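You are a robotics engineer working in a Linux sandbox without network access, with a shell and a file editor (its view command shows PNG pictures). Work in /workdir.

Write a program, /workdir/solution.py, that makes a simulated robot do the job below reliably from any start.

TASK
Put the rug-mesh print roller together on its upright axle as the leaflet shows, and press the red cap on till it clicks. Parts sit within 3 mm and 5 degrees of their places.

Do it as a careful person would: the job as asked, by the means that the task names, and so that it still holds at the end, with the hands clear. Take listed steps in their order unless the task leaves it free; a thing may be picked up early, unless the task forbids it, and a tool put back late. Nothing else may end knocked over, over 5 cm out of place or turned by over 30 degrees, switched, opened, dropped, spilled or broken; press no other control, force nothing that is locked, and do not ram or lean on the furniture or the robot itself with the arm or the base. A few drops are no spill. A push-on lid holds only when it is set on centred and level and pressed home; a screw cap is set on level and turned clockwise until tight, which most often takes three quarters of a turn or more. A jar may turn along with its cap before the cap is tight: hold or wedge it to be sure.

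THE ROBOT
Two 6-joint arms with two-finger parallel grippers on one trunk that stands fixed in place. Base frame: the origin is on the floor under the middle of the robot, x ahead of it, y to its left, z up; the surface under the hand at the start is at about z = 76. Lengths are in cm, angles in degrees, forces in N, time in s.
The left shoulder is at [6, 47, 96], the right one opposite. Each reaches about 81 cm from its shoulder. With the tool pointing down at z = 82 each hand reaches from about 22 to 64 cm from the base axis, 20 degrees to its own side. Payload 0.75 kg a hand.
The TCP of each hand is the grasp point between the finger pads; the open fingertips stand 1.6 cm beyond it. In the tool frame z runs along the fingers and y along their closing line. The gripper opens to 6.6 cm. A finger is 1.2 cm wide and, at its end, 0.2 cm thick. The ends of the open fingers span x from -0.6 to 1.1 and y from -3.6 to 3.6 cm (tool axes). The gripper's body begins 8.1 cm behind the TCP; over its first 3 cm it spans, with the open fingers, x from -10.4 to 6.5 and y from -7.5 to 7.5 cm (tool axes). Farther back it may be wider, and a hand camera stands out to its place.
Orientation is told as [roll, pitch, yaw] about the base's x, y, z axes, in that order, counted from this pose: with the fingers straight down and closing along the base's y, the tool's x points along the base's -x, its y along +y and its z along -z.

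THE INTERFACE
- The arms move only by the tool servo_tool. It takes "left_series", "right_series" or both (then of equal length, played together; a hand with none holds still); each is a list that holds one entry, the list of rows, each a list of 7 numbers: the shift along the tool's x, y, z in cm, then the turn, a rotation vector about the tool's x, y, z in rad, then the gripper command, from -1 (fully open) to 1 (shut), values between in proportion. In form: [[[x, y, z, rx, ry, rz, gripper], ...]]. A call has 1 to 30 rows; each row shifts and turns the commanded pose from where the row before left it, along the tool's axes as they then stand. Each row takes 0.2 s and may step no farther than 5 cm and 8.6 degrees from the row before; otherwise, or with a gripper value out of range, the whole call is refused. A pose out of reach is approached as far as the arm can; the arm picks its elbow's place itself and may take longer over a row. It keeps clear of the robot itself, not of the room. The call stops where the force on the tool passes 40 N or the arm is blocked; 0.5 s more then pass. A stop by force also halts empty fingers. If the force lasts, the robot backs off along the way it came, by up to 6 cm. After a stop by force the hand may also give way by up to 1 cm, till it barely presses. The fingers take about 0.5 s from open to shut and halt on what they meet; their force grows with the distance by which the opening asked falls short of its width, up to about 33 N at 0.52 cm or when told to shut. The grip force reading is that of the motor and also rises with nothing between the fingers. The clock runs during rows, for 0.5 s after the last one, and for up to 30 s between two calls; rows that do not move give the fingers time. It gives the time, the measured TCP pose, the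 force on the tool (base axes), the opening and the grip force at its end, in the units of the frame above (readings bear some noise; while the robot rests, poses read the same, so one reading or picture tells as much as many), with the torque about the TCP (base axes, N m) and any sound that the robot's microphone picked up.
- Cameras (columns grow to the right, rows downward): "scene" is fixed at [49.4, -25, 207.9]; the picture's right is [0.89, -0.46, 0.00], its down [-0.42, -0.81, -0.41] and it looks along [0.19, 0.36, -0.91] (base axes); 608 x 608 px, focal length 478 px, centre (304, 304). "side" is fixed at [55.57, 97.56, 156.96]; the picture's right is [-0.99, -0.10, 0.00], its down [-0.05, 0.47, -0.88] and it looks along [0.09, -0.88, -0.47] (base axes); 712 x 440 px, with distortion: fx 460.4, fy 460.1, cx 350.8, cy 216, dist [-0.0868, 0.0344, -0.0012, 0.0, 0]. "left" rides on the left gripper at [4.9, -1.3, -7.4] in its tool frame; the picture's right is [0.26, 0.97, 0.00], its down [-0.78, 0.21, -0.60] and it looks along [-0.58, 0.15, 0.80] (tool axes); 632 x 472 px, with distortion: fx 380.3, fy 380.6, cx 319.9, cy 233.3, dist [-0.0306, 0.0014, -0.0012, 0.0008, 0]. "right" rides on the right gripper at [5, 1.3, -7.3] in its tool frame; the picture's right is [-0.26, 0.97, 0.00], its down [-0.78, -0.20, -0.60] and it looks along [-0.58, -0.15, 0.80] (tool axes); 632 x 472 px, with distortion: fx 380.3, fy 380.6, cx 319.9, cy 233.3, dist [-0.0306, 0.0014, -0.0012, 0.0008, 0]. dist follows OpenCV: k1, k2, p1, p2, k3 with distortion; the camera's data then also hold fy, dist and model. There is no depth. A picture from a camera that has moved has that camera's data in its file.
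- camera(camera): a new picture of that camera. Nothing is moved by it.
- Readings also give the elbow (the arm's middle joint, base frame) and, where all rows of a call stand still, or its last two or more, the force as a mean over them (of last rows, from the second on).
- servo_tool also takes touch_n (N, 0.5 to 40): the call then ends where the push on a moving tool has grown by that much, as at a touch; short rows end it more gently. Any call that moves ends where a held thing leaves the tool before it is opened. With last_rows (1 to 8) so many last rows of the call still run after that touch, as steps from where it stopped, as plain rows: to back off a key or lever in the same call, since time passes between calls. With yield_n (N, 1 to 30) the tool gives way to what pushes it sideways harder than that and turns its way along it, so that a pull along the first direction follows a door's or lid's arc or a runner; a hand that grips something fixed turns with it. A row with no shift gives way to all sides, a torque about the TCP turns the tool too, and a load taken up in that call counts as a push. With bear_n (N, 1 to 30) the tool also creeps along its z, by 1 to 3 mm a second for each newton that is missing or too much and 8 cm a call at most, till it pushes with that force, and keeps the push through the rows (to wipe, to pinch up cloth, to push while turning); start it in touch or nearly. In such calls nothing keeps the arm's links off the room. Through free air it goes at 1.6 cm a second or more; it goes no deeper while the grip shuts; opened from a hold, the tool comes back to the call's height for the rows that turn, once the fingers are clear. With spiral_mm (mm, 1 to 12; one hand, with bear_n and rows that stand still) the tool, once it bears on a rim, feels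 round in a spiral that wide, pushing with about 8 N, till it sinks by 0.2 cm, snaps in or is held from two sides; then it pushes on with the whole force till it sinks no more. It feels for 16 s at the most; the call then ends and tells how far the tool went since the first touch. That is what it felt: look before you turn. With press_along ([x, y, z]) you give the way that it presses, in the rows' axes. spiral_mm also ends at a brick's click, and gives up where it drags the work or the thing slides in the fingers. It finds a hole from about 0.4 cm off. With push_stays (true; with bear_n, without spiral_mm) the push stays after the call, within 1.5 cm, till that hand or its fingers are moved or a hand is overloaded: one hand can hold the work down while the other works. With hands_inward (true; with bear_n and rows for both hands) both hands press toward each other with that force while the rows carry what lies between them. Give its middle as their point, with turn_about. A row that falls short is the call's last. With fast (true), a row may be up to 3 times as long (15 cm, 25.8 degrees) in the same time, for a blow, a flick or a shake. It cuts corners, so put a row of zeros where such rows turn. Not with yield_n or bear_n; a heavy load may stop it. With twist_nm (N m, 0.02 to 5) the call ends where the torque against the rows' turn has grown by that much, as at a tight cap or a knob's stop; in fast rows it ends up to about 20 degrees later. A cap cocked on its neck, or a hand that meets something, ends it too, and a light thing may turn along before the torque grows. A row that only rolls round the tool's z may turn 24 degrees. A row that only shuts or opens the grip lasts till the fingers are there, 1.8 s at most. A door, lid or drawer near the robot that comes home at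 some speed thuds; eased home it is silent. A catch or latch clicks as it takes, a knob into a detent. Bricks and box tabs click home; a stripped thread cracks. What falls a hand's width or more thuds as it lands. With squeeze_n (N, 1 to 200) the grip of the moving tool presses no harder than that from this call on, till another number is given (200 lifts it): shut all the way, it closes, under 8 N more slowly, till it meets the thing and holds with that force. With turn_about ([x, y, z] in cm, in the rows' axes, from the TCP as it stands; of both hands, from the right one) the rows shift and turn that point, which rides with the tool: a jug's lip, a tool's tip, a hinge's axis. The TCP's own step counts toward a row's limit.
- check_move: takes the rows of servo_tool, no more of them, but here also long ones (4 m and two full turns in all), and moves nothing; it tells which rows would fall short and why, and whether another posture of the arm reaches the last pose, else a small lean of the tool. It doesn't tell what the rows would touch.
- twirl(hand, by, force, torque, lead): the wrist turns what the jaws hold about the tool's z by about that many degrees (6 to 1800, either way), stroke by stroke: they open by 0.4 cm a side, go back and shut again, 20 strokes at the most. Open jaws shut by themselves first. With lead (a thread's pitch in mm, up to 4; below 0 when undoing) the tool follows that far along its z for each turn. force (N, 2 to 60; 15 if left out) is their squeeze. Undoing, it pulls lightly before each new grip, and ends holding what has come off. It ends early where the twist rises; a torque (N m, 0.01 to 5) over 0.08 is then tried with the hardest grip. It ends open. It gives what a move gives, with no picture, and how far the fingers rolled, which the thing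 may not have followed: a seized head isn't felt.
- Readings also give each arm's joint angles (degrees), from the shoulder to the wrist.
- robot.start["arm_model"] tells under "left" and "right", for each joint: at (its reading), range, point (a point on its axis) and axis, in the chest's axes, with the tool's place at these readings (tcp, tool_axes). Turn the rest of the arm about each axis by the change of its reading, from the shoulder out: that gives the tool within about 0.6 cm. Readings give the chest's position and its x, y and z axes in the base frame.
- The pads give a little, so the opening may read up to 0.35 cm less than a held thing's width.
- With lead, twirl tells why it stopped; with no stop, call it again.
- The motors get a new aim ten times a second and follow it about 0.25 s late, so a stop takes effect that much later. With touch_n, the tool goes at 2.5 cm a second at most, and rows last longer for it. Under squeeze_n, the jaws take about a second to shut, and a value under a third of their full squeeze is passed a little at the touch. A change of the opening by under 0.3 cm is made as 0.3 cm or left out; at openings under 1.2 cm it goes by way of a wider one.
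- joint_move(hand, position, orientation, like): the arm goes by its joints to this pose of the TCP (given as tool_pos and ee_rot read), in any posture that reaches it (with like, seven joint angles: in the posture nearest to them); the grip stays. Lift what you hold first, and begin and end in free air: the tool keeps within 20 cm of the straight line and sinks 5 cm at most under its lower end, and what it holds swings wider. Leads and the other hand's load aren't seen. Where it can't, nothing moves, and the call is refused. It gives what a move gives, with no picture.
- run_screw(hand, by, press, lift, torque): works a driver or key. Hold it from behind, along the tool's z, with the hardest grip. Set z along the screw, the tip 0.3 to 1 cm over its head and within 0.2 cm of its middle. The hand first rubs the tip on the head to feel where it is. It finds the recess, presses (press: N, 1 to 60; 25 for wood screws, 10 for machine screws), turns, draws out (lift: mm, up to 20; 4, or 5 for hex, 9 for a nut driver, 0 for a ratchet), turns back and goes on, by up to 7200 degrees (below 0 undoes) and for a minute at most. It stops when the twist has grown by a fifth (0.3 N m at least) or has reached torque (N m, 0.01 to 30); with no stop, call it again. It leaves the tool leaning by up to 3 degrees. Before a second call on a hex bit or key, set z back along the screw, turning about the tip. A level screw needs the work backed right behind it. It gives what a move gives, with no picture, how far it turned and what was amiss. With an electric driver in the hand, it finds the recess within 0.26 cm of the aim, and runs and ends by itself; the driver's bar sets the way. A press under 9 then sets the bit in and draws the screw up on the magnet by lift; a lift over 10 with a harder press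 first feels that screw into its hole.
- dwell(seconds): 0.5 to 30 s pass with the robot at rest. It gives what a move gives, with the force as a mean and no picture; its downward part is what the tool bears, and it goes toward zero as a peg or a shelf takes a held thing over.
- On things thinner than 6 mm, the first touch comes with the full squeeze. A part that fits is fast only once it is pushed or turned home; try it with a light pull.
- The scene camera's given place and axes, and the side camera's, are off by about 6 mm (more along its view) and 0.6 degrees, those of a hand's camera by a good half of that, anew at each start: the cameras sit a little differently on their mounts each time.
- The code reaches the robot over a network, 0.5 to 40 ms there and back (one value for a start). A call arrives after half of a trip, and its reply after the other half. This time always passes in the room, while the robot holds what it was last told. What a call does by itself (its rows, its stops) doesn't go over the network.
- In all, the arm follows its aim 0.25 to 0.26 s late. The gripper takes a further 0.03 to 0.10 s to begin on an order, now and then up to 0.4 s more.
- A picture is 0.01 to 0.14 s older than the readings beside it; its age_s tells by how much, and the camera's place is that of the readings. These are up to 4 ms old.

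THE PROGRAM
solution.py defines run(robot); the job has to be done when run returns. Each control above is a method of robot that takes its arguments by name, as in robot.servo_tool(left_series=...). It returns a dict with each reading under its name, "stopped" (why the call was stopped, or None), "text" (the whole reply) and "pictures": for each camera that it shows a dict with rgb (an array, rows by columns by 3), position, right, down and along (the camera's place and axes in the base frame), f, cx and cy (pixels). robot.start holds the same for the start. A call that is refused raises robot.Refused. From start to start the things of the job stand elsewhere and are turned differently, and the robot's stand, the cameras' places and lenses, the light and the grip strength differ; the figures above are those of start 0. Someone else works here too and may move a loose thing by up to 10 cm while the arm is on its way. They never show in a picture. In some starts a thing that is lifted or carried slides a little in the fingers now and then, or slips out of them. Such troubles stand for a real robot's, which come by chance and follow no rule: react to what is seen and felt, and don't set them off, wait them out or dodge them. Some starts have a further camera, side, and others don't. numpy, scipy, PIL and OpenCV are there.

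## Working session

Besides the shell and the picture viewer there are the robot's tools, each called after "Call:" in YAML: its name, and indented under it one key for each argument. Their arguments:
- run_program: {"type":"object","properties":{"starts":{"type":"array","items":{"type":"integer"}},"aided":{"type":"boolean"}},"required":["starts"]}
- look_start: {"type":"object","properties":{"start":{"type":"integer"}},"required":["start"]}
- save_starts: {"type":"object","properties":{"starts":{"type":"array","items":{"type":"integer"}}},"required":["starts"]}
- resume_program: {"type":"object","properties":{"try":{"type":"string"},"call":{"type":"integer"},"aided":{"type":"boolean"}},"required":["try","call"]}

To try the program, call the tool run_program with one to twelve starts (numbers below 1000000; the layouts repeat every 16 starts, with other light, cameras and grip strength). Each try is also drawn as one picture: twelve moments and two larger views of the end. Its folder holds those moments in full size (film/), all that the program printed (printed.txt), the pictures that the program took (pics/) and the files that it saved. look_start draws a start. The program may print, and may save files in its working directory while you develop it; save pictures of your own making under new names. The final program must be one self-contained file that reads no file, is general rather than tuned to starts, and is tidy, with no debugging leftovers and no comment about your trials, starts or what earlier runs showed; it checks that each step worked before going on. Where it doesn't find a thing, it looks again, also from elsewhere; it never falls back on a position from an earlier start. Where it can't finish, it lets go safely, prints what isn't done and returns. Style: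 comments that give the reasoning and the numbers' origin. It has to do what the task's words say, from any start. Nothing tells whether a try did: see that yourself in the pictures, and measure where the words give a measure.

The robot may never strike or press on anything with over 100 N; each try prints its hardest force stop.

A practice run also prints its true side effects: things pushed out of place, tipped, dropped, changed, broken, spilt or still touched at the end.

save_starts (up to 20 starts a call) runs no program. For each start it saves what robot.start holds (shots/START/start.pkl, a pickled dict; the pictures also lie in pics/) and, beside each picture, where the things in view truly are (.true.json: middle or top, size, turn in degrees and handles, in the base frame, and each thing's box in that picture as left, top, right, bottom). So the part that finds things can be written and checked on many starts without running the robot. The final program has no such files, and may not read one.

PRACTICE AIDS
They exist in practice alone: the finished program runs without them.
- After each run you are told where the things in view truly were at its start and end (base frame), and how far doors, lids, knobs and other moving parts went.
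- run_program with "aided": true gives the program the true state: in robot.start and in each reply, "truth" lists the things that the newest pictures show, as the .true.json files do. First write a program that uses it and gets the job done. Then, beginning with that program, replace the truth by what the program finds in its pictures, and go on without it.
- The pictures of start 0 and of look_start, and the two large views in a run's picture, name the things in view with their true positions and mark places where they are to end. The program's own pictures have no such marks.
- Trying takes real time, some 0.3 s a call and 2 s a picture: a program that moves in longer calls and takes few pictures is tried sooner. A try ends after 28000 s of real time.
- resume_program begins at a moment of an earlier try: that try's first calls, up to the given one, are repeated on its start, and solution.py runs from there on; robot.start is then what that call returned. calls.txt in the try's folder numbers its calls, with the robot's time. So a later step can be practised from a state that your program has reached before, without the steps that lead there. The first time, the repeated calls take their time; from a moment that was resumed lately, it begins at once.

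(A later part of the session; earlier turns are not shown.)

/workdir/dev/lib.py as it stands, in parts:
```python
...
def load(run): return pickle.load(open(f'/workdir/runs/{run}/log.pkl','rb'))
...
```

```bash
cd /workdir; cat src/i_plan.py src/f_parts.py
```

```text
# ---------------------------------------------------------------- choosing grips

HEADINGS = np.arange(0, 360, 7.5) * DEG
RISES = np.array([0.4, 0.9, 1.5, 2.2, 3, 4, 5, 6.5, 8])
# Angles between the fingers and a part's axis. With a positive one the camera looks at the
# part from the side and sees the axle under it; the others serve only to move a part.
LEANS = np.array([22, 30, 14, 38, 45, 52, 60, 75, 90, 5, -5, -14, -22, -30, -38, -45, -60, -75, -90]) * DEG
# Costs are in the units of Hand.strain. Each further pick of a part is a further risk.
AWKWARD, STAND_DOWN, LAY_DOWN, HARD, WORST = 6, 4, 10, 16, 40

Grip = namedtuple("Grip", "cost hold width")
Grasp = namedtuple("Grasp", "cost hand tool opening width way_out direct")
Landing = namedtuple("Landing", "cost tool drop")


def across(shape, lean, raised=0.0):
    """A part's pose in the tool frame when it is gripped across, the fingers leaning against its axis."""
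    back = 0.5 * abs(np.sin(lean))
    # The fingertips' lower corners stay a little above a flat part's foot. A tall part is taken
    # above its middle, so that it hangs and the camera sees both its ends.
    lowest = back * np.cos(lean) + 0.48 * abs(np.sin(lean))
    height = 0.8 if shape.half > 2 else shape.spare - shape.half + lowest
    rotation = attitude(0, lean)
    return inv(pose(rotation, (height + raised) * UP - (TIP - back) * rotation[:, 2]))


def grips(kind, leans):
    shape = SHAPES[kind]
    for lean in leans:
        for raised in (0, 1.2, -0.8) if shape.half > 2 else (0, 0.2):
            cost = min(((lean / DEG - 22) / 25) ** 2, 1.5) + 1.5 * (raised != 0)
            yield Grip(cost, across(shape, lean, raised), 2 * shape.radius)
            if kind == "cap":
                yield Grip(cost, across(shape, lean, raised) @ FLIP, 2 * shape.radius)
    if kind == "cap":
        for way in (-1, 1):
            yield Grip(2, pose(along([0, way, 0]), (TIP - 0.5) * UP), 2 * shape.half)


def tightness(room):
    return np.where(room > 0.12, 8 * np.maximum(0.55 - room, 0), np.inf)


def landings(hand, part, up, seat, parts, lift=8, drops=0.5):
    """Ways round, best first, to lower a held part from lift cm up till its middle is at seat.

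    up is the direction in the tool frame that is to point upwards. Where the gripper has no
    room that far down, it lets go up to drops cm above.
    """
    rotations = spin(2, HEADINGS[::2] if drops < 1 else HEADINGS) @ along(up).T
    tools = pose(rotations, seat - rotations @ part.centre)
    cost = (hand.strain(tools) + hand.strain(shifted(tools, lift * UP))) / 2
    good = np.argsort(cost)[:min(16, np.isfinite(cost).sum())]
    drop = np.r_[0, RISES]
    balls = gripper_balls(hand.side, 2 * part.shape.radius + 1.0)
    room = clearance(balls, shifted(tools[good, None], (drop + 0.4 * (drop == 0))[:, None] * UP), parts)
    room[:, 0] = np.where(clearance(balls, tools[good], parts) > 0.05, room[:, 0], 0)
    room = np.minimum.accumulate(room[:, ::-1], 1)[:, ::-1]
    total = cost[good, None] + tightness(room - 0.2 * (drop > 0)) + np.where(drop <= drops, 0.7 * drop, np.inf)
    found = [Landing(row.min(), tools[k], drop[row.argmin()]) for k, row in zip(good, total) if row.min() < np.inf]
    return sorted(found, key=lambda option: option.cost)


def lean_of(part):
    """The angle between the fingers and a held part's axis, signed as in LEANS."""
    return np.arctan2(-part.axis[0], -part.axis[2]) if abs(part.axis[1]) < 0.5 else np.pi


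def onto_axle(hand, part, height, parts):
    """The best way to lower a held part over the axle to its seat at this height, or None."""
    # Pressing the cap from far aside would load the wrist too much.
    if not 7 * DEG < lean_of(part) < (42 if part.kind == "cap" else 56) * DEG:
        return None
    lift = AXLE_TOP + HOVER + part.shape.half - height
    found = landings(hand, part, part.axis, AXLE + height * UP, parts, lift, 0 if part.kind == "cap" else 5)
    return found[0] if found else None


def onto_board(hand, part, parts, hands, upright, count):
    """Ways to put a held part down, standing or lying, at some free spots from which a hand gets to the axle."""
    shape = part.shape
    up = part.axis if upright else -unit(UP - part.axis[2] * part.axis)
    if part.kind == "disc" and not upright:
        # A disc that has swung far round in the fingers is set down aslant, and falls flat.
        up = across(shape, 30 * DEG * np.sign(lean_of(part)))[:3, 2]
    if up[2] > -0.45:
        return []
    spots = lattice(np.arange(-6, 6.1, 1.5), np.arange(-21, 21.1, 1.5), [0])
    column = spots[:, None] + np.array([1.6, 3, 6])[:, None] * UP
    width = (shape.radius if upright else np.hypot(shape.radius, shape.half)) + 1.2
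    around = column[:, :, None] + np.vstack([0 * UP, ring(8) * width / 2, ring(16) * width])
    spots = spots[room_distance(around, parts).min((1, 2)) > 0.55]
    crowd = np.maximum(7 - room_distance(spots + 8 * UP, parts), 0)
    spots = spots + (BOARD[2] + shape.half * abs(up @ part.axis) + shape.radius * norm(np.cross(up, part.axis))) * UP

    def easiest(hand, points, up):
        rotations = spin(2, HEADINGS[::3]) @ along(up).T
        return hand.strain(pose(rotations, points[..., None, :] - rotations @ part.centre)).min(-1)

    usual = across(shape, 25 * DEG)[:3, 2]
    again = np.min([easiest(other, spots, usual) + easiest(other, AXLE + 13 * UP, usual) for other in hands], 0)
    cost = again + easiest(hand, spots, up) + 0.4 * crowd + 0.02 * spots[:, 0] ** 2
    found = []
    for _ in range(count):
        if np.isfinite(cost).any():
            spot = spots[cost.argmin()]
            ways = landings(hand, part, up, spot, parts)
            found += [way._replace(cost=(way.cost + cost.min()) / 2) for way in (ways[:1] if upright else ways[::2])]
            cost[norm(spots - spot) < 4] = np.inf
    return sorted(found, key=lambda option: option.cost)


def approach(hand, part, grip, tool, others):
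    """The cheapest opening and way in for a grip: straight down, or along the fingers."""
    best = Grasp(np.inf, hand, tool, None, grip.width, None, False)
    for extra, play in ((0, 1.4), (0.6, 0.7)):
        balls = gripper_balls(hand.side, grip.width + play)
        if best.cost <= extra or clearance(balls, tool, others) < 0.05:
            continue
        for further, way in [(0, UP), (0.3, -tool[:3, 2])][:1 if on_axle(part) else 2]:
            path = shifted(tool, np.vstack([np.outer(np.r_[0, RISES], way), RISES[-1] * way + np.outer([2, 4, 6], UP)]))
            room = min(clearance(balls, path[1:], others).min(), 0.25 + clearance(balls, path, [part]).min())
            cost = extra + further + tightness(room)
            if cost < best.cost and clearance(part_balls(part.shape, grip.hold), path[2:], others).min() > -0.1:
                best = best._replace(cost=cost, opening=grip.width + play, way_out=way)
    return best


def search_grasps(hands, part, others, height, limit, takers=None, headings=HEADINGS, leans=LEANS):
    """The best grasp that costs less than limit, or None. Given a seat's height, it prefers to go straight there."""
    frames = part.frame @ pose(spin(2, headings), np.zeros(3))
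    if part.kind != "cap":
        frames = np.concatenate([frames, frames @ FLIP])
    options, onward, best = [], {}, None
    for hand in takers or hands:
        for number, grip in enumerate(grips(part.kind, leans)):
            tools = frames @ inv(grip.hold)
            cost = grip.cost + hand.strain(tools) + 0.3 * hand.strain(shifted(tools, 9 * UP))
            lean = lean_of(Part(part.kind, grip.hold)) / DEG
            least = 0 if height and 7 < lean < 56 else STAND_DOWN if abs(lean) < 62 else LAY_DOWN
            options += [(cost[k] + least, cost[k], hand, number, grip, tools[k])
                        for k in np.nonzero((tools[:, 2, 2] < -0.45) & (cost < limit))[0]]

    def carry_on(hand, held):
        direct = height and onto_axle(hand, held, height, others)
        if direct and direct.cost < AWKWARD:
            return direct.cost, True
        for upright, cost in ((True, STAND_DOWN), (False, LAY_DOWN)):
            for way in onto_board(hand, held, others, hands, upright, 2):
                return cost + way.cost, False
        return np.inf, False

    for least, cost, hand, number, grip, tool in sorted(options, key=lambda option: option[0]):
        if least >= limit:
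            break
        if cost + onward.get((hand, number), [0])[0] >= limit:
            continue
        grasp = approach(hand, part, grip, tool, others)
        if least + grasp.cost < limit:
            if (hand, number) not in onward:
                onward[hand, number] = carry_on(hand, Part(part.kind, grip.hold))
            further, direct = onward[hand, number]
            if cost + grasp.cost + further < limit:
                limit = cost + grasp.cost + further
                best = grasp._replace(cost=limit, direct=direct)
    return best


def choose_grasp(*task):
    """The same, in finer steps if need be: behind the fixture only a few degrees may be free."""
    return (search_grasps(*task)
            or search_grasps(*task, headings=np.arange(0, 360, 2.5) * DEG, leans=np.arange(-66, 67, 4) * DEG))


def choose_part(hands, loose, stack):
    """The part to take next, its seat's height (None if it is only to be moved) and the grasp."""
    kind, height = STEPS[len(stack)]
    due = [part for part in loose if part.kind == kind]
    due = [part for part in due if on_axle(part)] or due

    def cost_later(part):
        step = max(k for k, step in enumerate(STEPS) if step[0] == part.kind)
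        below = [Part(kind, pose(np.eye(3), AXLE + z * UP)) for kind, z in STEPS[:step]]
        grasp = search_grasps(hands, part, below, STEPS[step][1], HARD)
        return grasp.cost if grasp else HARD

    def without(*some):
        return [part for part in loose + stack if part not in some]

    def choices():
        if not stack:
            # The growing stack may shut a part in. Of the discs that one goes on first; others are moved.
            later = {part: cost_later(part) for part in loose}
            due.sort(key=lambda part: -later[part])
            for part in due[:1] + without(due[0]):
                if later[part] >= HARD:
                    yield part, height if part is due[0] else None, WORST
        for part in due:
            yield part, height, HARD
            # Another part may stand in the way.
            for other in loose:
                if (0 < norm(other.centre - part.centre) < 18
                        and search_grasps(hands, part, without(part, other), height, HARD)):
                    yield other, None, HARD
        for part in due:
            yield part, height, WORST

    for part, seat, limit in choices():
        grasp = choose_grasp(hands, part, without(part), seat, limit)
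        if grasp:
            return part, seat, grasp
    raise Trouble("no way to grip the %s" % kind)


def choose_place(hand, part, parts, hands):
    """Where to put a held part down, if possible so that the next grip on it is easy."""
    tried = []
    for upright, count in ((True, 4), (False, 2)):
        best, limit = None, WORST
        for way in onto_board(hand, part, parts, hands, upright, count):
            tried.append(way)
            again = search_grasps(hands, Part(part.kind, way.tool @ part.frame), parts, STEPS[-1][1], limit - way.cost)
            if again:
                best, limit = way, way.cost + again.cost
        if best:
            return best
    if not tried:
        raise Trouble("no place to put the %s" % part.kind)
    return tried[0]


# ---------------------------------------------------------------- finding the parts

class Part:
    """A loose part: its kind, the pose of its middle (z along its axis), and how well it was seen."""

    def __init__(self, kind, frame, merit=0.0):
        self.kind, self.shape, self.frame, self.merit = kind, SHAPES[kind], frame, merit

    @property
    def centre(self):
        return self.frame[:3, 3]

    @property
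    def axis(self):
        return self.frame[:3, 2]

    @property
    def foot(self):
        return self.centre - self.shape.half * self.axis


def on_axle(part):
    return norm((part.centre - AXLE)[:2]) < 0.9 and part.axis[2] ** 2 > 0.8


def board_hues(view):
    """Hues all over the board, but not where it is overexposed."""
    at = view.pixels(lattice(np.arange(-8, 9.0), np.arange(-23, 24.0), BOARD[2:]))
    return view.sample(view.hues, at)[view.sees(at) & (view.sample(view.rgb, at).max(-1) < 240)]


def floor_height(points):
    plate = (points > BLOCKS[0, 0])[..., :2].all(-1) & (points < BLOCKS[0, 1])[..., :2].all(-1)
    return np.where(plate, BLOCKS[0, 1, 2], BOARD[2] * (abs(points[..., :2]) < BOARD[:2]).all(-1))


def resting(shape, spots, axes):
    """Poses of a part that rests at these spots with these axes."""
    height = shape.half * abs(axes[..., 2]) + shape.radius * norm(axes[..., :2])
    return pose(along(axes), spots * [1, 1, 0] + (floor_height(spots) + height)[..., None] * UP)


def colour_scores(shape, views, centres):
    """How much the pictures show a part's colour round these centres; the board's hue takes out the colour cast."""
    total, count = 0, 0.5
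    for view in views:
        spread = ring(6) @ view.camera[:3, :3].T * 0.5 * shape.radius
        spread[:, 2] *= min(1, shape.half / shape.radius)
        at = view.pixels(centres[..., None, :] + spread)
        seen = view.sees(at)
        likeness = np.exp(-0.5 * norm((view.sample(view.hues, at) - view.board_hue - shape.hue) / shape.hue_spread) ** 2)
        total, count = total + (likeness * seen).mean(-1), count + seen.mean(-1)
    return total / count


def coloured(part, views):
    """Take from a part's merit as far as its colour is missing."""
    part.merit *= min(1, colour_scores(part.shape, views, part.centre) / 0.28)
    return part


def outline_scores(edges_of, views, frames):
    """How much contrast the pictures have across a body's outline, for many poses of it."""
    total, count = 0, 10
    for view in views:
        cameras = inv(frames) @ view.camera
        model = edges_of(cameras[:, :3, 3])
        at, normal = view.across(model, cameras)
        inner, outer = (view.sample(view.rgb, at + step * normal) for step in (-3.5, 3.5))
        change = (outer - inner) / (inner + outer + 40).mean(-1, keepdims=True) * 2
        strength = np.where(model.tint.any(-1), dot(change, model.tint), norm(change))
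        weight = model.weight * view.sees(at - 4 * normal) * view.sees(at + 4 * normal)
        total, count = total + (weight * np.clip(strength / 0.3, -1, 1)).sum(-1), count + weight.sum(-1)
    return total / count


def sketch(shape):
    """A part's outline in few points and without its holes, for trying many poses."""
    return partial(outline, shape._replace(holes=[]), count=12)


def fit_pose(edges_of, frame, views, shift, tilt, reaches, x=np.zeros(5)):
    """Fit a shift along a body's own axes and a tilt about its x and y.

    Returns them, the new pose, and its merit: the share of the outline that is really there.
    """
    def moved(x):
        return frame @ nudge(np.r_[x[3:], 0, x[:3]])

    found = fit(lambda x: [seen_in(view, edges_of, moved(x)) for view in views],
                x, np.r_[shift * np.ones(3), tilt * np.ones(2)], reaches, np.zeros(5))
    return found.x, moved(found.x), found.support @ found.seen / (found.seen.sum() + 10)


def refine(part, views, shift=0.6, tilt=15 * DEG, reaches=(10, 8, 6, 4, 3, 2)):
    """A part as the views show it, given that it lies within about shift and tilt of where it was."""
    found = [fit_pose(partial(outline, part.shape), part.frame, views, shift, tilt, reaches)]
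    close = [view for view in views if norm(view.camera[:3, 3] - part.centre) < 26]
    if part.kind == "sleeve" and close:
        # From close by the ribs can lead the plain outline astray, so the old pose is tried as well.
        found = [fit_pose(partial(mesh_outline, part.shape), part.frame, close, shift, tilt, (5, 4, 3, 2, 2), x)
                 for x in (found[0][0], np.zeros(5))]
    return Part(part.kind, *max(found, key=lambda result: result[2])[1:])


def find_tip(views, length):
    """The axle's tip and its merit. The frame lies loose in its cradle, so the tip may be 6 mm off its place."""
    edges_of = partial(axle_outline, length)
    shifts = lattice(*[np.arange(-0.8, 0.81, 0.08)] * 2, [0])
    frames = pose(np.eye(3), AXLE + AXLE_TOP * UP + shifts)
    best = np.argsort(0.08 * norm(shifts) - outline_scores(edges_of, views, frames))[:12:3]
    found = [fit_pose(edges_of, frame, views, [0.25, 0.25, 0.06], 2 * DEG, (6, 4, 3, 2)) for frame in frames[best]]
    _, frame, merit = max(found, key=lambda result: result[2])
    return frame[:3, 3], merit


def slid_poses(part, view):
    """The likeliest few poses of a held part that has slid and turned far in the fingers."""
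    frames = part.frame @ pose(spin(1, np.arange(-42, 43, 7) * DEG), np.zeros(3))
    if part.kind == "cap":
        frames = np.concatenate([frames, frames @ FLIP])
    steps = np.arange(-1.6, 1.61, 0.2)
    frames = shifted(frames[:, None], lattice(steps, [0], steps)).reshape(-1, 4, 4)
    best = np.argsort(-outline_scores(sketch(part.shape), [view], frames))[:4]
    return [Part(part.kind, frame) for frame in frames[best]]


def search(kind, views, spots, heights):
    """Parts of a kind at some spots, or at some heights on the axle: by colour, by contrast, then by a fit."""
    shape = SHAPES[kind]
    level = ring(12) if kind == "cap" else ring(24)[:12]
    axes = np.vstack([UP, unit(ring(6) * 0.33 + UP), level] + [-UP] * (kind == "cap"))
    frames = [pose(np.eye(3), AXLE + np.outer(heights, UP))]
    for group in (axes[abs(axes[:, 2]) > 0.5], level):
        colour = colour_scores(shape, views, resting(shape, spots, group[0])[:, :3, 3])
        best = np.argsort(-colour)[:min(250, (colour > 0.15).sum())]
        frames.append(resting(shape, spots[best, None], group).reshape(-1, 4, 4))
    frames = np.concatenate(frames)
    frames = frames[fixture_distance(*frames[:, :3, 3].T) > 0.5 * min(shape.radius, shape.half)]
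    if not len(frames):
        return []
    scores = outline_scores(sketch(shape), views, frames) * np.sqrt(colour_scores(shape, views, frames[:, :3, 3]))
    found = []
    while len(found) < 6 and scores.max() > 0.12:
        frame = frames[scores.argmax()]
        alike = abs(frames[:, :3, 2] @ frame[:3, 2] - 1) < 0.5 if kind == "cap" else True
        scores[(norm(frames[:, :3, 3] - frame[:3, 3]) < shape.radius) & alike] = 0
        near = [view for view in views if view.sees(view.pixels(frame[None, :3, 3] + 2 * ring(6))).any()]
        found.append(coloured(refine(Part(kind, frame), near or views), views))
    return sorted(found, key=lambda part: -part.merit)
```

View /workdir/runs/014_start222/film.png

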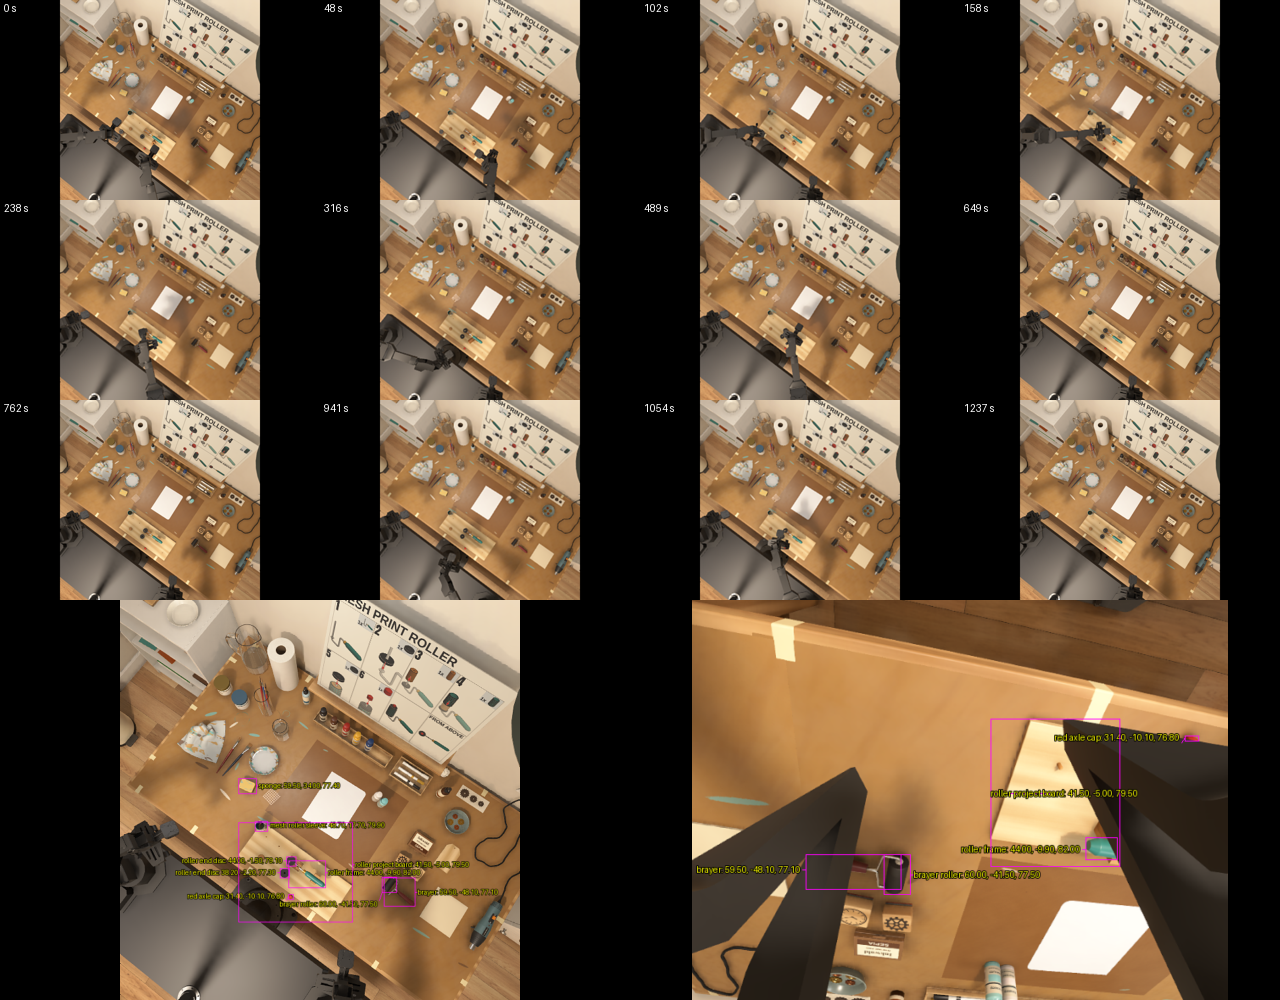

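```bash
cd /workdir; cat dev/wrap.py; cat dev/build.py; cat src/g_room.py; cat runs/014_start223/notes.txt | cut -c1-220 | grep -n -B14 -A8 TROUBLE | head -150
```

```text
# ---- development wrapper
import pickle as _pickle, time as _time, traceback as _tb
CALLS, NOTES, LINES = [], [], []
def _fmt(a):
    if isinstance(a, (float, np.floating)): return '%.2f' % a
    if isinstance(a, np.ndarray): return '[' + ' '.join(_fmt(float(x)) for x in a.ravel()) + ']'
    if isinstance(a, (tuple, list)): return '(' + ' '.join(map(_fmt, a)) + ')'
    return str(a)
def say(*a):
    LINES.append('%3d %s' % (len(CALLS), ' '.join(map(_fmt, a))))
def dbg(tag, **k):
    if tag == 'view':
        h = k['hand']; k['view'].index = len(CALLS) - 1
        k = dict(hand=h.name, errors=h.errors.copy(), board=h.board, hue=h.board_hue.copy(),
                 readings={a: b for a, b in h.readings.items() if a not in ('pictures', 'text', 'arm_model')},
                 held=h.held and (h.held.kind, h.held.frame.copy()))
    NOTES.append((len(CALLS), tag, k))
class _Logged:
    def __init__(s, robot): s._r = robot; s.start = robot.start; s.Refused = robot.Refused
    def __getattr__(s, name):
        def call(**k):
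            r = getattr(s._r, name)(**k); CALLS.append((name, k, r)); return r
        return call
_run = run
def run(robot):
    t0 = _time.time(); c0 = _time.process_time()
    try: _run(_Logged(robot))
    except Exception:
        LINES.append(_tb.format_exc()); print(_tb.format_exc()[-500:])
    finally:
        say('calls', len(CALLS), 'pics', sum(c[0] == 'camera' for c in CALLS), 'real', _time.time() - t0, 'cpu', _time.process_time() - c0)
        print(LINES[-1])
        open('notes.txt', 'w').write('\n'.join(LINES) + '\n')
        _pickle.dump(dict(start=robot.start, calls=CALLS, notes=NOTES), open('log.pkl', 'wb'))
import glob,sys
src=''.join(open(f).read() for f in sorted(glob.glob('/workdir/src/[a-y]_*.py')))
if 'final' in sys.argv: src=''.join(l for l in src.splitlines(True) if not l.rstrip().endswith('#DBG'))
else:
    for f in sys.argv[1:]: src+=open(f).read()
    src+=open('/workdir/dev/wrap.py').read()
compile(src,'solution.py','exec'); open('/workdir/solution.py','w').write(src); print(len(src.splitlines()),'lines')


# ---------------------------------------------------------------- clearances

def box_distance(coordinates, low, high):
    """Distance from a box, below zero inside of it. Points come as one array for each axis, for speed."""
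    beyond = [np.maximum(a - value, value - b) for value, a, b in zip(coordinates, low, high)]
    return np.sqrt(sum(np.maximum(value, 0) ** 2 for value in beyond)) + np.minimum(reduce(np.maximum, beyond), 0)


def rod_distance(x, y, z, radius, low, high):
    """Distance from an upright cylinder on the z axis."""
    return box_distance([np.sqrt(x * x + y * y), z], [-radius, low], [radius, high])


def fixture_distance(x, y, z):
    handle = box_distance([x, y, z], HANDLE_ENDS.min(0), HANDLE_ENDS.max(0)) - HANDLE_RADIUS
    return reduce(np.minimum, [box_distance([x, y, z], *block) for block in BLOCKS], handle)


def room_distance(points, parts):
    """Distance from the table, the board and all that stands on it, the given parts included."""
    x, y, z = np.moveaxis(points, -1, 0).copy()
    rods = POSTS + [(*AXLE[:2], AXLE_RADIUS, AXLE_TOP), (*AXLE[:2], COLLAR_RADIUS, COLLAR_TOP)]
    found = [z, box_distance([x, y, z], -BOARD, BOARD), fixture_distance(x, y, z),
             np.maximum(z - CLUTTER_HEIGHT, -box_distance([x, y], *WORK_AREA))]
    found += [rod_distance(x - a, y - b, z, radius, 0, top) for a, b, radius, top in rods]
    for part in parts:
        local = [a * x + b * y + c * z + d for a, b, c, d in inv(part.frame)[:3]]
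        found.append(rod_distance(*local, part.shape.radius, -part.shape.half, part.shape.half))
    return reduce(np.minimum, found)


@lru_cache(maxsize=None)
def gripper_balls(side, gap):
    """Centres and radii of balls that outline a gripper, in the tool frame.

    They lie so close that the axle, the thinnest thing about, cannot pass between them.
    """
    centres, radii = [], []
    for back in (0, 0.4, 0.9, 1.5, 2.2, 3, 4, 5, 6.2, 7.5, 9):
        for finger in (-1, 1):
            for outer in (0, 1):
                ends = [finger_point(finger, gap, front, outer, min(back, 6.6)) for front in (0, 1)]
                row = np.linspace(*ends, 3 if back < 4 else 4)
                centres += list(row * [1, 1, 0] + (TIP - back) * UP)
                radii += [0.07 * back] * len(row)
    for low, high, radius in GRIPPER_BLOCKS:
        low, high = np.add(low, 0.65 * radius), np.subtract(high, 0.65 * radius)
        block = lattice(*[np.linspace(a, b, int((b - a) / (2 * radius)) + 2) for a, b in zip(low, high)])
        centres += list(block * [1, side, 1])
        radii += [radius] * len(block)
    return np.array(centres), np.array(radii)


def stand_distance(side, tools):
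    """How far a gripper, posed about the stand's edge, is ahead of or above the stand."""
    ways = spin(1, np.arange(0, 91, 30) * DEG)[..., 2]
    heights, slopes = tools[..., :3, 3] @ ways.T, ways @ tools[..., :3, :3] * [1, side, 1]
    return reduce(np.minimum, [(heights + np.minimum(slopes * low, slopes * high).sum(-1)).max(-1)
                               for low, high, _ in GRIPPER_BLOCKS])


def part_balls(shape, hold):
    """The same for a part that is held at this pose in the tool frame."""
    heights = np.linspace(-shape.half, shape.half, 2 + int(shape.half))
    points = np.vstack([ring(10) * radius + z * UP for z in heights for radius in (shape.radius, shape.radius / 2)])
    return placed(hold, points), np.zeros(len(points))


def clearance(balls, tools, parts):
    centres, radii = balls
    points = centres @ np.swapaxes(tools[..., :3, :3], -1, -2) + tools[..., None, :3, 3]
    return (room_distance(points, parts) - radii).min(-1)
1-  5 board [35.92 0.34 76.00] 0.94
2- 20 cal left [0.98 0.94 0.88 0.88 0.95 0.87]
3- 29 cal left [0.97 0.93 0.88 0.88 0.95 0.85 0.91 0.91 0.76] tip [2.56 3.51 11.26] 0.80
4- 45 cal right [0.98 0.95 0.96 0.89 0.94 0.85]
5- 54 cal right [0.98 0.95 0.95 0.88 0.94 0.83 0.80 0.90 0.85] tip [2.54 3.47 11.27] 0.86
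6- 54 stock (cap [-1.58 6.00 1.60] [0.00 0.03 1.00] 0.93) (disc [-2.68 0.80 1.28] [0.02 -0.00 1.00] 0.89) (disc [10.18 -9.86 0.89] [0.31 0.01 0.95] 0.80) (core [15.40 13.27 1.62] [0.99 0.10 0.01] 0.78) (sleeve [-7.75 8.64 
7- 61 inspect left disc [-2.65 0.81 1.33] [0.01 -0.01 1.00] (0.85 0.86 0.86 0.50)
8- 61 grasp disc left 1.24 5.30 [0.00 0.00 1.00] True
9- 67 pregrasp [0.00 0.01 0.05] 0.77
10- 74 at grip [-0.13 0.40 -0.59] [2.26 -4.20 0.21]
11- 75 gap 0.00 21.20
12: 75 TROUBLE the fingers did not close on the disc
13: 77 TROUBLE the left arm did not get where it was sent
14: 78 TROUBLE the left arm did not get where it was sent
15: 79 TROUBLE the left arm did not get where it was sent
16- 84 board [35.93 0.34 76.00] 0.93
17-100 cal left [0.98 0.93 0.86 0.89 0.91 0.87]
18-109 cal left [0.98 0.94 0.86 0.88 0.90 0.86 0.90 0.90 0.75] tip [2.54 3.48 11.28] 0.81
19-125 cal right [0.98 0.95 0.95 0.87 0.91 0.87]
20-134 cal right [0.98 0.95 0.95 0.87 0.91 0.86 0.83 0.90 0.85] tip [2.50 3.50 11.27] 0.86
21-134 stock (cap [-1.60 5.99 1.63] [-0.01 0.02 1.00] 0.94) (disc [-4.26 -0.80 1.31] [0.02 -0.01 1.00] 0.91) (disc [10.16 -9.84 0.92] [0.31 0.01 0.95] 0.82) (core [15.33 13.24 1.67] [0.99 0.11 0.01] 0.80) (sleeve [-7.78 8.6
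22-141 inspect left disc [-4.30 -0.75 1.30] [0.02 -0.02 1.00] (0.83 0.83 0.83)
23-141 grasp disc left 1.26 5.30 [0.00 0.00 1.00] True
```

```bash
cd /workdir; cat > dev/calls.py <<'E'
exec(open('/workdir/dev/lib.py').read())
L=load(sys.argv[1]); h=sys.argv[2]; a,b=int(sys.argv[3]),int(sys.argv[4])
for i in range(a-1,b):
    n,k,r=L['calls'][i]
    rows=k.get(h+'_series')
    s=''
    if rows: 
        R=np.array(rows[0]); s='%d rows sum %s grip %.2f'%(len(R),R[:,:3].sum(0).round(2),R[-1,6])
    print(i+1,n,s,'| t',r['time_s'],r[h+'_tool_pos'],r[h+'_ee_rot'],'F',r[h+'_contact_force'],'gap',r[h+'_finger_gap'],r[h+'_grip_force'],r.get('heard') or '',r['stopped'] or '')
E
python dev/calls.py 014_start223 left 62 84; python dev/calls.py 014_start222 right 212 222;  python dev/calls.py 014_start222 right 289 298
```

```text
62 servo_tool 3 rows sum [0. 0. 0.] grip -0.61 | t 100.5 [28.87, 1.46, 87.11] [-3.5, -9.1, -27.1] F [-1.4, 4.0, 1.5] gap 5.3 0.1  
63 servo_tool 3 rows sum [-4.8   1.55  0.76] grip -0.61 | t 101.6 [33.52, 0.51, 86.99] [-2.8, -14.4, -34.3] F [-6.7, 10.8, 1.1] gap 5.3 0.0  
64 servo_tool 5 rows sum [ 1.78 -0.12  5.14] grip -0.61 | t 103.2 [33.49, -0.04, 82.18] [-2.9, -14.8, -34.7] F [-1.0, 1.9, 2.1] gap 5.3 0.0  
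65 servo_tool 2 rows sum [-0.01  0.04 -0.61] grip -0.61 | t 104.1 [33.38, 0.21, 82.04] [-2.5, -14.1, -34.8] F [4.0, -6.6, -2.2] gap 5.3 0.1  
66 servo_tool 1 rows sum [0. 0. 0.] grip -0.61 | t 104.9 [33.37, 0.22, 82.03] [-2.5, -14.1, -34.8] F [3.9, -6.9, -1.1] gap 5.3 0.0  
212 servo_tool 2 rows sum [0.66 0.51 0.37] grip -0.45 | t 285.1 [38.91, -7.19, 82.13] [-0.7, -22.4, 51.5] F [1.9, 0.7, 3.0] gap 4.8 0.1  
213 servo_tool 2 rows sum [-0.32 -0.25 -0.12] grip -0.45 | t 286.1 [38.77, -7.3, 81.92] [-0.7, -21.8, 51.5] F [-6.4, -7.3, 2.0] gap 4.8 0.1  
214 servo_tool 8 rows sum [0. 0. 0.] grip 1.00 | t 288.4 [38.78, -7.28, 81.93] [-0.6, -21.8, 51.4] F [-3.7, -3.0, 0.9] gap 3.23 33.2  
215 servo_tool 2 rows sum [-1.19  0.13 -1.78] grip 1.00 | t 289.4 [38.79, -7.27, 82.72] [-0.6, -20.5, 51.4] F [1.2, -0.8, -6.6] gap 3.23 33.0  
216 servo_tool 2 rows sum [ 0.31 -0.35 -0.54] grip 1.00 | t 290.3 [38.79, -7.21, 83.62] [-0.6, -21.3, 51.5] F [6.5, 9.1, -4.1] gap 3.23 32.7  
217 servo_tool 6 rows sum [-2.81 -0.2  -6.25] grip 1.00 | t 292.4 [38.81, -7.33, 89.62] [-0.5, -22.6, 51.8] F [1.1, 1.8, 0.1] gap 0.0 24.9  stopped in row 5 (right hand): the held thing left the tool; the commanded pose is now the measured one
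218 joint_move  | t 293.1 [38.81, -7.33, 89.61] [-0.5, -22.6, 51.8] F [1.6, 1.0, -0.4] gap 0.0 24.8  
219 servo_tool 3 rows sum [0. 0. 0.] grip 0.67 | t 294.5 [38.8, -7.33, 89.61] [-0.4, -22.6, 51.8] F [1.4, 2.0, 0.2] gap 1.1 0.0  
220 servo_tool 2 rows sum [-1.74  0.06 -2.87] grip 0.67 | t 295.4 [38.9, -7.13, 92.0] [-0.4, -24.0, 52.1] F [0.9, 0.3, -5.3] gap 1.1 0.2  
221 joint_move  | t 296.2 [38.97, -7.08, 92.06] [-0.6, -24.3, 52.2] F [3.8, 5.5, -0.5] gap 1.1 0.0  
222 servo_tool 12 rows sum [ 27.46 -16.08 -16.95] grip 0.67 | t 299.1 [25.15, -37.91, 102.83] [-1.7, -0.7, 23.5] F [5.0, 2.8, 2.5] gap 1.1 0.1  
289 servo_tool 2 rows sum [0.02 0.32 0.47] grip -0.45 | t 394.5 [38.81, -9.22, 79.32] [19.6, 45.1, 176.4] F [1.3, 4.1, 1.7] gap 4.8 0.0  
290 servo_tool 2 rows sum [-0.2  -0.11  0.26] grip -0.45 | t 395.4 [38.85, -9.17, 79.2] [19.2, 45.2, 176.1] F [-0.7, 0.4, 2.7] gap 4.8 0.1  
291 servo_tool 8 rows sum [0. 0. 0.] grip 1.00 | t 397.8 [38.92, -9.22, 79.09] [19.4, 45.4, 176.4] F [0.3, 2.1, 2.3] gap 3.23 33.2  
292 servo_tool 2 rows sum [ 0.14 -0.43 -1.39] grip 1.00 | t 398.7 [38.37, -8.84, 79.57] [20.1, 45.1, 176.2] F [-3.6, -8.1, 0.3] gap 3.23 32.5  
293 servo_tool 2 rows sum [ 0.65 -0.03 -1.28] grip 1.00 | t 399.7 [37.92, -8.73, 79.91] [21.6, 44.7, 177.2] F [-0.6, -0.1, -5.7] gap 3.23 33.3  
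294 servo_tool 6 rows sum [ 0.26  0.06 -6.66] grip 1.00 | t 402.0 [33.9, -6.04, 84.74] [19.6, 45.8, 176.4] F [-2.2, -6.4, 0.0] gap 0.0 24.5 thud, thud stopped in row 6 (right hand): the held thing left the tool; the commanded pose is now the measured one
295 joint_move  | t 402.8 [33.9, -6.04, 84.75] [19.6, 45.8, 176.4] F [-1.7, -6.6, 0.9] gap 0.0 24.8  
296 servo_tool 3 rows sum [0. 0. 0.] grip 0.67 | t 404.1 [33.92, -6.03, 84.77] [19.6, 45.9, 176.4] F [0.3, -0.2, 0.1] gap 1.1 0.0  
297 servo_tool 5 rows sum [ 5.57  1.13 -4.98] grip 0.67 | t 405.7 [34.07, -5.82, 91.24] [17.7, 46.7, 175.4] F [0.4, 0.7, -5.6] gap 1.1 0.0  
298 joint_move  | t 406.4 [34.06, -5.82, 91.25] [17.7, 46.6, 175.3] F [0.2, 1.2, 0.3] gap 1.1 0.0  Traceback (most recent call last):
  File "/workdir/dev/calls.py", line 9, in <module>
    print(i+1,n,s,'| t',r['time_s'],r[h+'_tool_pos'],r[h+'_ee_rot'],'F',r[h+'_contact_force'],'gap',r[h+'_finger_gap'],r[h+'_grip_force'],r.get('heard') or '',r['stopped'] or '')
                        ~^^^^^^^^^^
KeyError: 'time_s'
```

```bash
cd /workdir; sed -i 's/^    n,k,r=L\[.calls.\]\[i\]/&\n    if n=="camera": print(i+1,n,k); continue/' dev/calls.py; python dev/calls.py 014_start223 left 66 84; grep -h -B3 "left the tool" runs/01[2-4]*/notes.txt | cut -c1-200
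```

```text
66 servo_tool 1 rows sum [0. 0. 0.] grip -0.61 | t 104.9 [33.37, 0.22, 82.03] [-2.5, -14.1, -34.8] F [3.9, -6.9, -1.1] gap 5.3 0.0  
67 camera {'camera': 'left'}
68 servo_tool 2 rows sum [0.64 0.74 2.08] grip -0.61 | t 105.9 [33.18, 0.3, 80.63] [-3.0, -14.7, -35.1] F [0.5, -3.1, 3.7] gap 5.3 0.1  
69 servo_tool 2 rows sum [-0.36 -0.02  0.78] grip -0.61 | t 106.9 [33.41, 0.24, 79.84] [-2.7, -14.3, -35.4] F [-6.3, 10.3, 5.1] gap 5.3 0.0  
70 servo_tool 2 rows sum [ 0.52 -0.07  0.17] grip -0.61 | t 107.8 [33.48, 0.05, 79.85] [-3.0, -14.8, -35.4] F [3.3, -3.3, 6.0] gap 5.29 0.2  
71 servo_tool 2 rows sum [0.28 0.47 0.51] grip -0.61 | t 108.8 [33.49, 0.07, 79.83] [-3.4, -15.7, -35.3] F [3.4, -6.7, 8.3] gap 5.3 0.0  
72 servo_tool 2 rows sum [0.72 0.32 1.06] grip -0.61 | t 109.8 [33.46, 0.11, 79.81] [-4.1, -16.9, -35.3] F [1.3, -3.2, 17.4] gap 5.29 0.1  
73 servo_tool 2 rows sum [ 0.95 -0.15  1.02] grip -0.61 | t 110.7 [33.52, 0.03, 79.76] [-4.8, -18.1, -34.7] F [1.0, -0.5, 27.8] gap 5.26 0.1  
74 servo_tool 2 rows sum [0.1  0.64 0.35] grip -0.61 | t 111.7 [33.53, 0.04, 79.75] [-5.1, -18.7, -34.6] F [0.1, -2.5, 29.0] gap 5.27 0.0  
75 servo_tool 8 rows sum [0. 0. 0.] grip 1.00 | t 114.2 [32.77, -0.78, 79.88] [-5.6, -19.6, -35.8] F [-2.6, -3.8, 26.2] gap 0.0 21.2  
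76 servo_tool 3 rows sum [0. 0. 0.] grip 0.67 | t 115.6 [32.84, -0.68, 79.86] [-5.6, -19.5, -35.7] F [-4.3, -1.2, 24.9] gap 1.18 2.1  
77 servo_tool 9 rows sum [ -5.02  -2.55 -12.61] grip 0.67 | t 117.9 [32.48, 0.64, 87.95] [-3.7, -16.0, -36.7] F [-0.5, -0.2, -6.1] gap 1.1 0.2  
78 servo_tool 4 rows sum [ 1.19  0.7  -0.38] grip 0.67 | t 119.3 [31.95, 1.86, 87.96] [-1.8, -12.3, -37.9] F [-0.4, -3.8, -5.0] gap 1.1 0.1  
79 servo_tool 4 rows sum [ 1.3   0.66 -0.3 ] grip 0.67 | t 120.6 [31.53, 3.07, 88.07] [-0.2, -8.6, -39.0] F [-1.8, 2.3, -4.6] gap 1.1 0.0  
80 servo_tool 3 rows sum [ 1.25  0.55 -0.18] grip 0.67 | t 121.8 [31.19, 4.07, 88.49] [1.1, -5.1, -40.2] F [-2.5, 4.6, -3.8] gap 1.1 0.1  
81 joint_move  | t 122.5 [31.16, 4.11, 88.5] [1.1, -5.0, -40.2] F [-2.6, 3.8, -1.8] gap 1.1 0.2  
82 joint_move  | t 123.3 [31.16, 4.11, 88.51] [1.1, -5.0, -40.2] F [-2.7, 4.6, -1.6] gap 1.1 0.0  
83 servo_tool 12 rows sum [ 21.34  26.23 -15.45] grip 0.67 | t 126.2 [26.58, 36.97, 103.21] [-2.0, -2.2, -23.3] F [5.0, -3.4, 3.3] gap 1.1 0.1  
84 camera {'camera': 'scene'}
135 pregrasp [-0.05 -0.04 0.01] 0.69
142 at grip [-0.02 -0.01 -0.15] [-0.05 0.82 0.13]
143 gap 3.25 24.50
146 TROUBLE the right arm: stopped in row 4 (right hand): the held thing left the tool; the commanded pose is now the measured one
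--
215 pregrasp [-0.07 0.01 0.04] 0.72
222 at grip [0.05 0.01 0.08] [0.77 0.46 0.22]
223 gap 3.28 25.10
226 TROUBLE the right arm: stopped in row 4 (right hand): the held thing left the tool; the commanded pose is now the measured one
--
312 sight [1.00 1.50 0.00 0.00] 1.00
314 hold disc [0.05 0.01 1.72] moved [0.01 -0.00 -0.01] 14.12 0.18 0.66 (0.66) 3.75
314 mouth [2.42 3.48 11.28] 0.75
317 TROUBLE the left arm: stopped in row 2 (left hand): the held thing left the tool; the commanded pose is now the measured one
--
205 pregrasp [-0.00 0.00 -0.01] 0.77
213 at grip [0.01 -0.02 0.11] [0.34 0.92 0.34]
214 gap 3.23 33.20
217 TROUBLE the right arm: stopped in row 5 (right hand): the held thing left the tool; the commanded pose is now the measured one
--
284 pregrasp [0.00 0.02 0.02] 0.77
290 at grip [0.03 -0.07 -0.02] [-0.06 -0.20 0.05]
291 gap 3.23 33.20
294 TROUBLE the right arm: stopped in row 6 (right hand): the held thing left the tool; the commanded pose is now the measured one
```

```bash
cd /workdir; tail -28 runs/014_start224/notes.txt | cut -c1-200; grep -h "at grip" runs/01[2-4]*/notes.txt | sed 's/.*at grip \[//; s/\].*//' | awk '{print $3}' | sort -n | awk '{a[NR]=$1} END{print NR, a[1],a[2],a[3],a[4],a[5],a[6],a[int(NR/2)],a[NR-3],a[NR-2],a[NR-1],a[NR]}'; for r in runs/01[2-4]*; do echo $r $(grep "seated? cap" $r/notes.txt | tail -1); done
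```

```text
335 hold disc [0.02 0.02 1.43] moved [-0.01 0.00 0.03] 13.85 0.25 0.62 (0.64) 3.74
335 sunk [-0.05 -0.03 0.84] (-3.70 5.30 1.50)
341 lowered [0.04 0.01 0.07] (3.80 -2.10 1.00)
350 inspect left disc [2.61 3.44 9.85] [-0.00 0.00 1.00] (0.78 0.79 0.79)
350 seated? disc [0.11 -0.06 -0.00] [-0.03 0.10]
357 inspect right cap [4.64 -23.06 1.62] [-0.02 -0.01 1.00] (0.87 0.87 0.87 0.69 0.66 0.57 0.56 0.52)
357 grasp cap right 4.03 3.10 [0.00 0.00 1.00] True
362 pregrasp [0.00 -0.07 0.00] 0.80
368 at grip [0.03 0.07 0.10] [0.19 -0.33 -0.02]
369 gap 1.56 32.80
374 hold cap [-0.01 -0.01 1.30] moved [-0.06 -0.01 0.02] 38.42 0.01 0.57 (0.63) 1.56
377 hold cap [0.01 -0.01 1.28] moved [0.02 -0.01 -0.02] 38.41 0.02 0.70 (0.70) 1.56
377 hover 0.42 0.00 [-0.11 0.26] [0.00 0.00 0.00]
378 sight [0.00 -1.50 0.00 0.00] 1.00
380 hold cap [0.01 -0.02 1.28] moved [0.00 -0.00 -0.00] 38.42 0.02 0.73 (0.73) 1.56
381 sight [0.00 1.50 0.00 0.00] 1.00
383 hold cap [0.01 -0.02 1.29] moved [-0.01 -0.00 0.01] 38.44 0.02 0.69 (0.72) 1.56
383 mouth [2.73 3.43 11.26] 0.73
388 hold cap [0.01 -0.02 1.28] moved [0.01 0.00 -0.01] 38.43 0.03 0.69 (0.68) 1.56
392 poised [-0.02 -0.03 -0.09]
399 hold cap [0.03 -0.02 1.27] moved [0.02 0.00 -0.01] 38.41 0.04 0.43 (0.55) 1.56
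399 sunk [0.02 -0.03 0.71] (-1.70 -2.80 2.30)
401 press 5 [-0.13 -0.01 -0.02] (-3.70 -4.00 0.80) None
402 press 10 [-0.19 -0.00 -0.05] (-1.00 0.10 7.40) None
403 press 15 [-0.34 0.04 -0.15] (-5.00 -3.70 10.10) snap
413 inspect right cap [2.25 3.47 11.03] [-0.00 0.00 1.00] (0.81 0.81 0.82)
413 seated? cap [-0.25 -0.03 -0.02] [-0.03 0.01]
416 calls 416 pics 73 real 928.54 cpu 56.00
146 -0.59 -0.19 -0.15 -0.14 -0.13 -0.12 0.00 0.13 0.14 0.14 0.14
runs/012_start12 438 seated? cap [-0.19 0.06 0.04] [-0.02 0.00]
runs/012_start13 420 seated? cap [0.05 -0.06 -0.01] [-0.01 0.02]
runs/012_start14 451 seated? cap [-0.26 -0.04 0.02] [-0.03 -0.01]
runs/012_start2 417 seated? cap [-0.18 0.04 0.08] [-0.03 0.00]
runs/012_start3 414 seated? cap [0.17 0.04 0.06] [0.01 -0.02]
runs/012_start7 621 seated? cap [0.07 0.01 0.01] [0.01 -0.00]
runs/013_start100 425 seated? cap [0.01 0.01 -0.00] [-0.00 -0.01]
runs/013_start101 448 seated? cap [-0.02 -0.06 -0.03] [-0.03 0.01]
runs/013_start102 414 seated? cap [0.21 0.03 0.02] [-0.03 -0.01]
runs/013_start104 442 seated? cap [-0.08 0.05 -0.01] [-0.01 -0.01]
runs/013_start105 423 seated? cap [-0.09 -0.05 0.07] [0.01 -0.00]
runs/013_start106 416 seated? cap [-0.01 -0.05 0.02] [-0.01 0.00]
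runs/013_start107 407 seated? cap [0.00 -0.11 0.04] [-0.01 0.00]
runs/013_start111 424 seated? cap [-0.05 -0.03 0.04] [-0.02 -0.02]
runs/013_start96
runs/013_start97 434 seated? cap [-0.24 0.14 0.03] [-0.03 0.00]
runs/014_start208 448 seated? cap [-0.15 -0.04 0.03] [-0.03 0.00]
runs/014_start209 413 seated? cap [-0.05 -0.04 0.09] [-0.03 -0.02]
runs/014_start210 426 seated? cap [-0.06 -0.04 0.11] [-0.02 0.00]
runs/014_start212 638 seated? cap [-0.10 -0.08 0.04] [-0.02 0.00]
runs/014_start213 443 seated? cap [-0.21 -0.01 0.02] [-0.01 -0.00]
runs/014_start215 448 seated? cap [-0.11 -0.00 0.09] [-0.00 0.01]
runs/014_start217 442 seated? cap [-0.05 0.11 0.02] [-0.02 -0.02]
runs/014_start220 461 seated? cap [-0.13 0.09 0.01] [-0.02 0.00]
runs/014_start221 423 seated? cap [0.03 -0.01 -0.03] [-0.00 0.02]
runs/014_start222
runs/014_start223 525 seated? cap [0.31 0.05 0.03] [0.01 -0.01]
runs/014_start224 413 seated? cap [-0.25 -0.03 -0.02] [-0.03 0.01]
```

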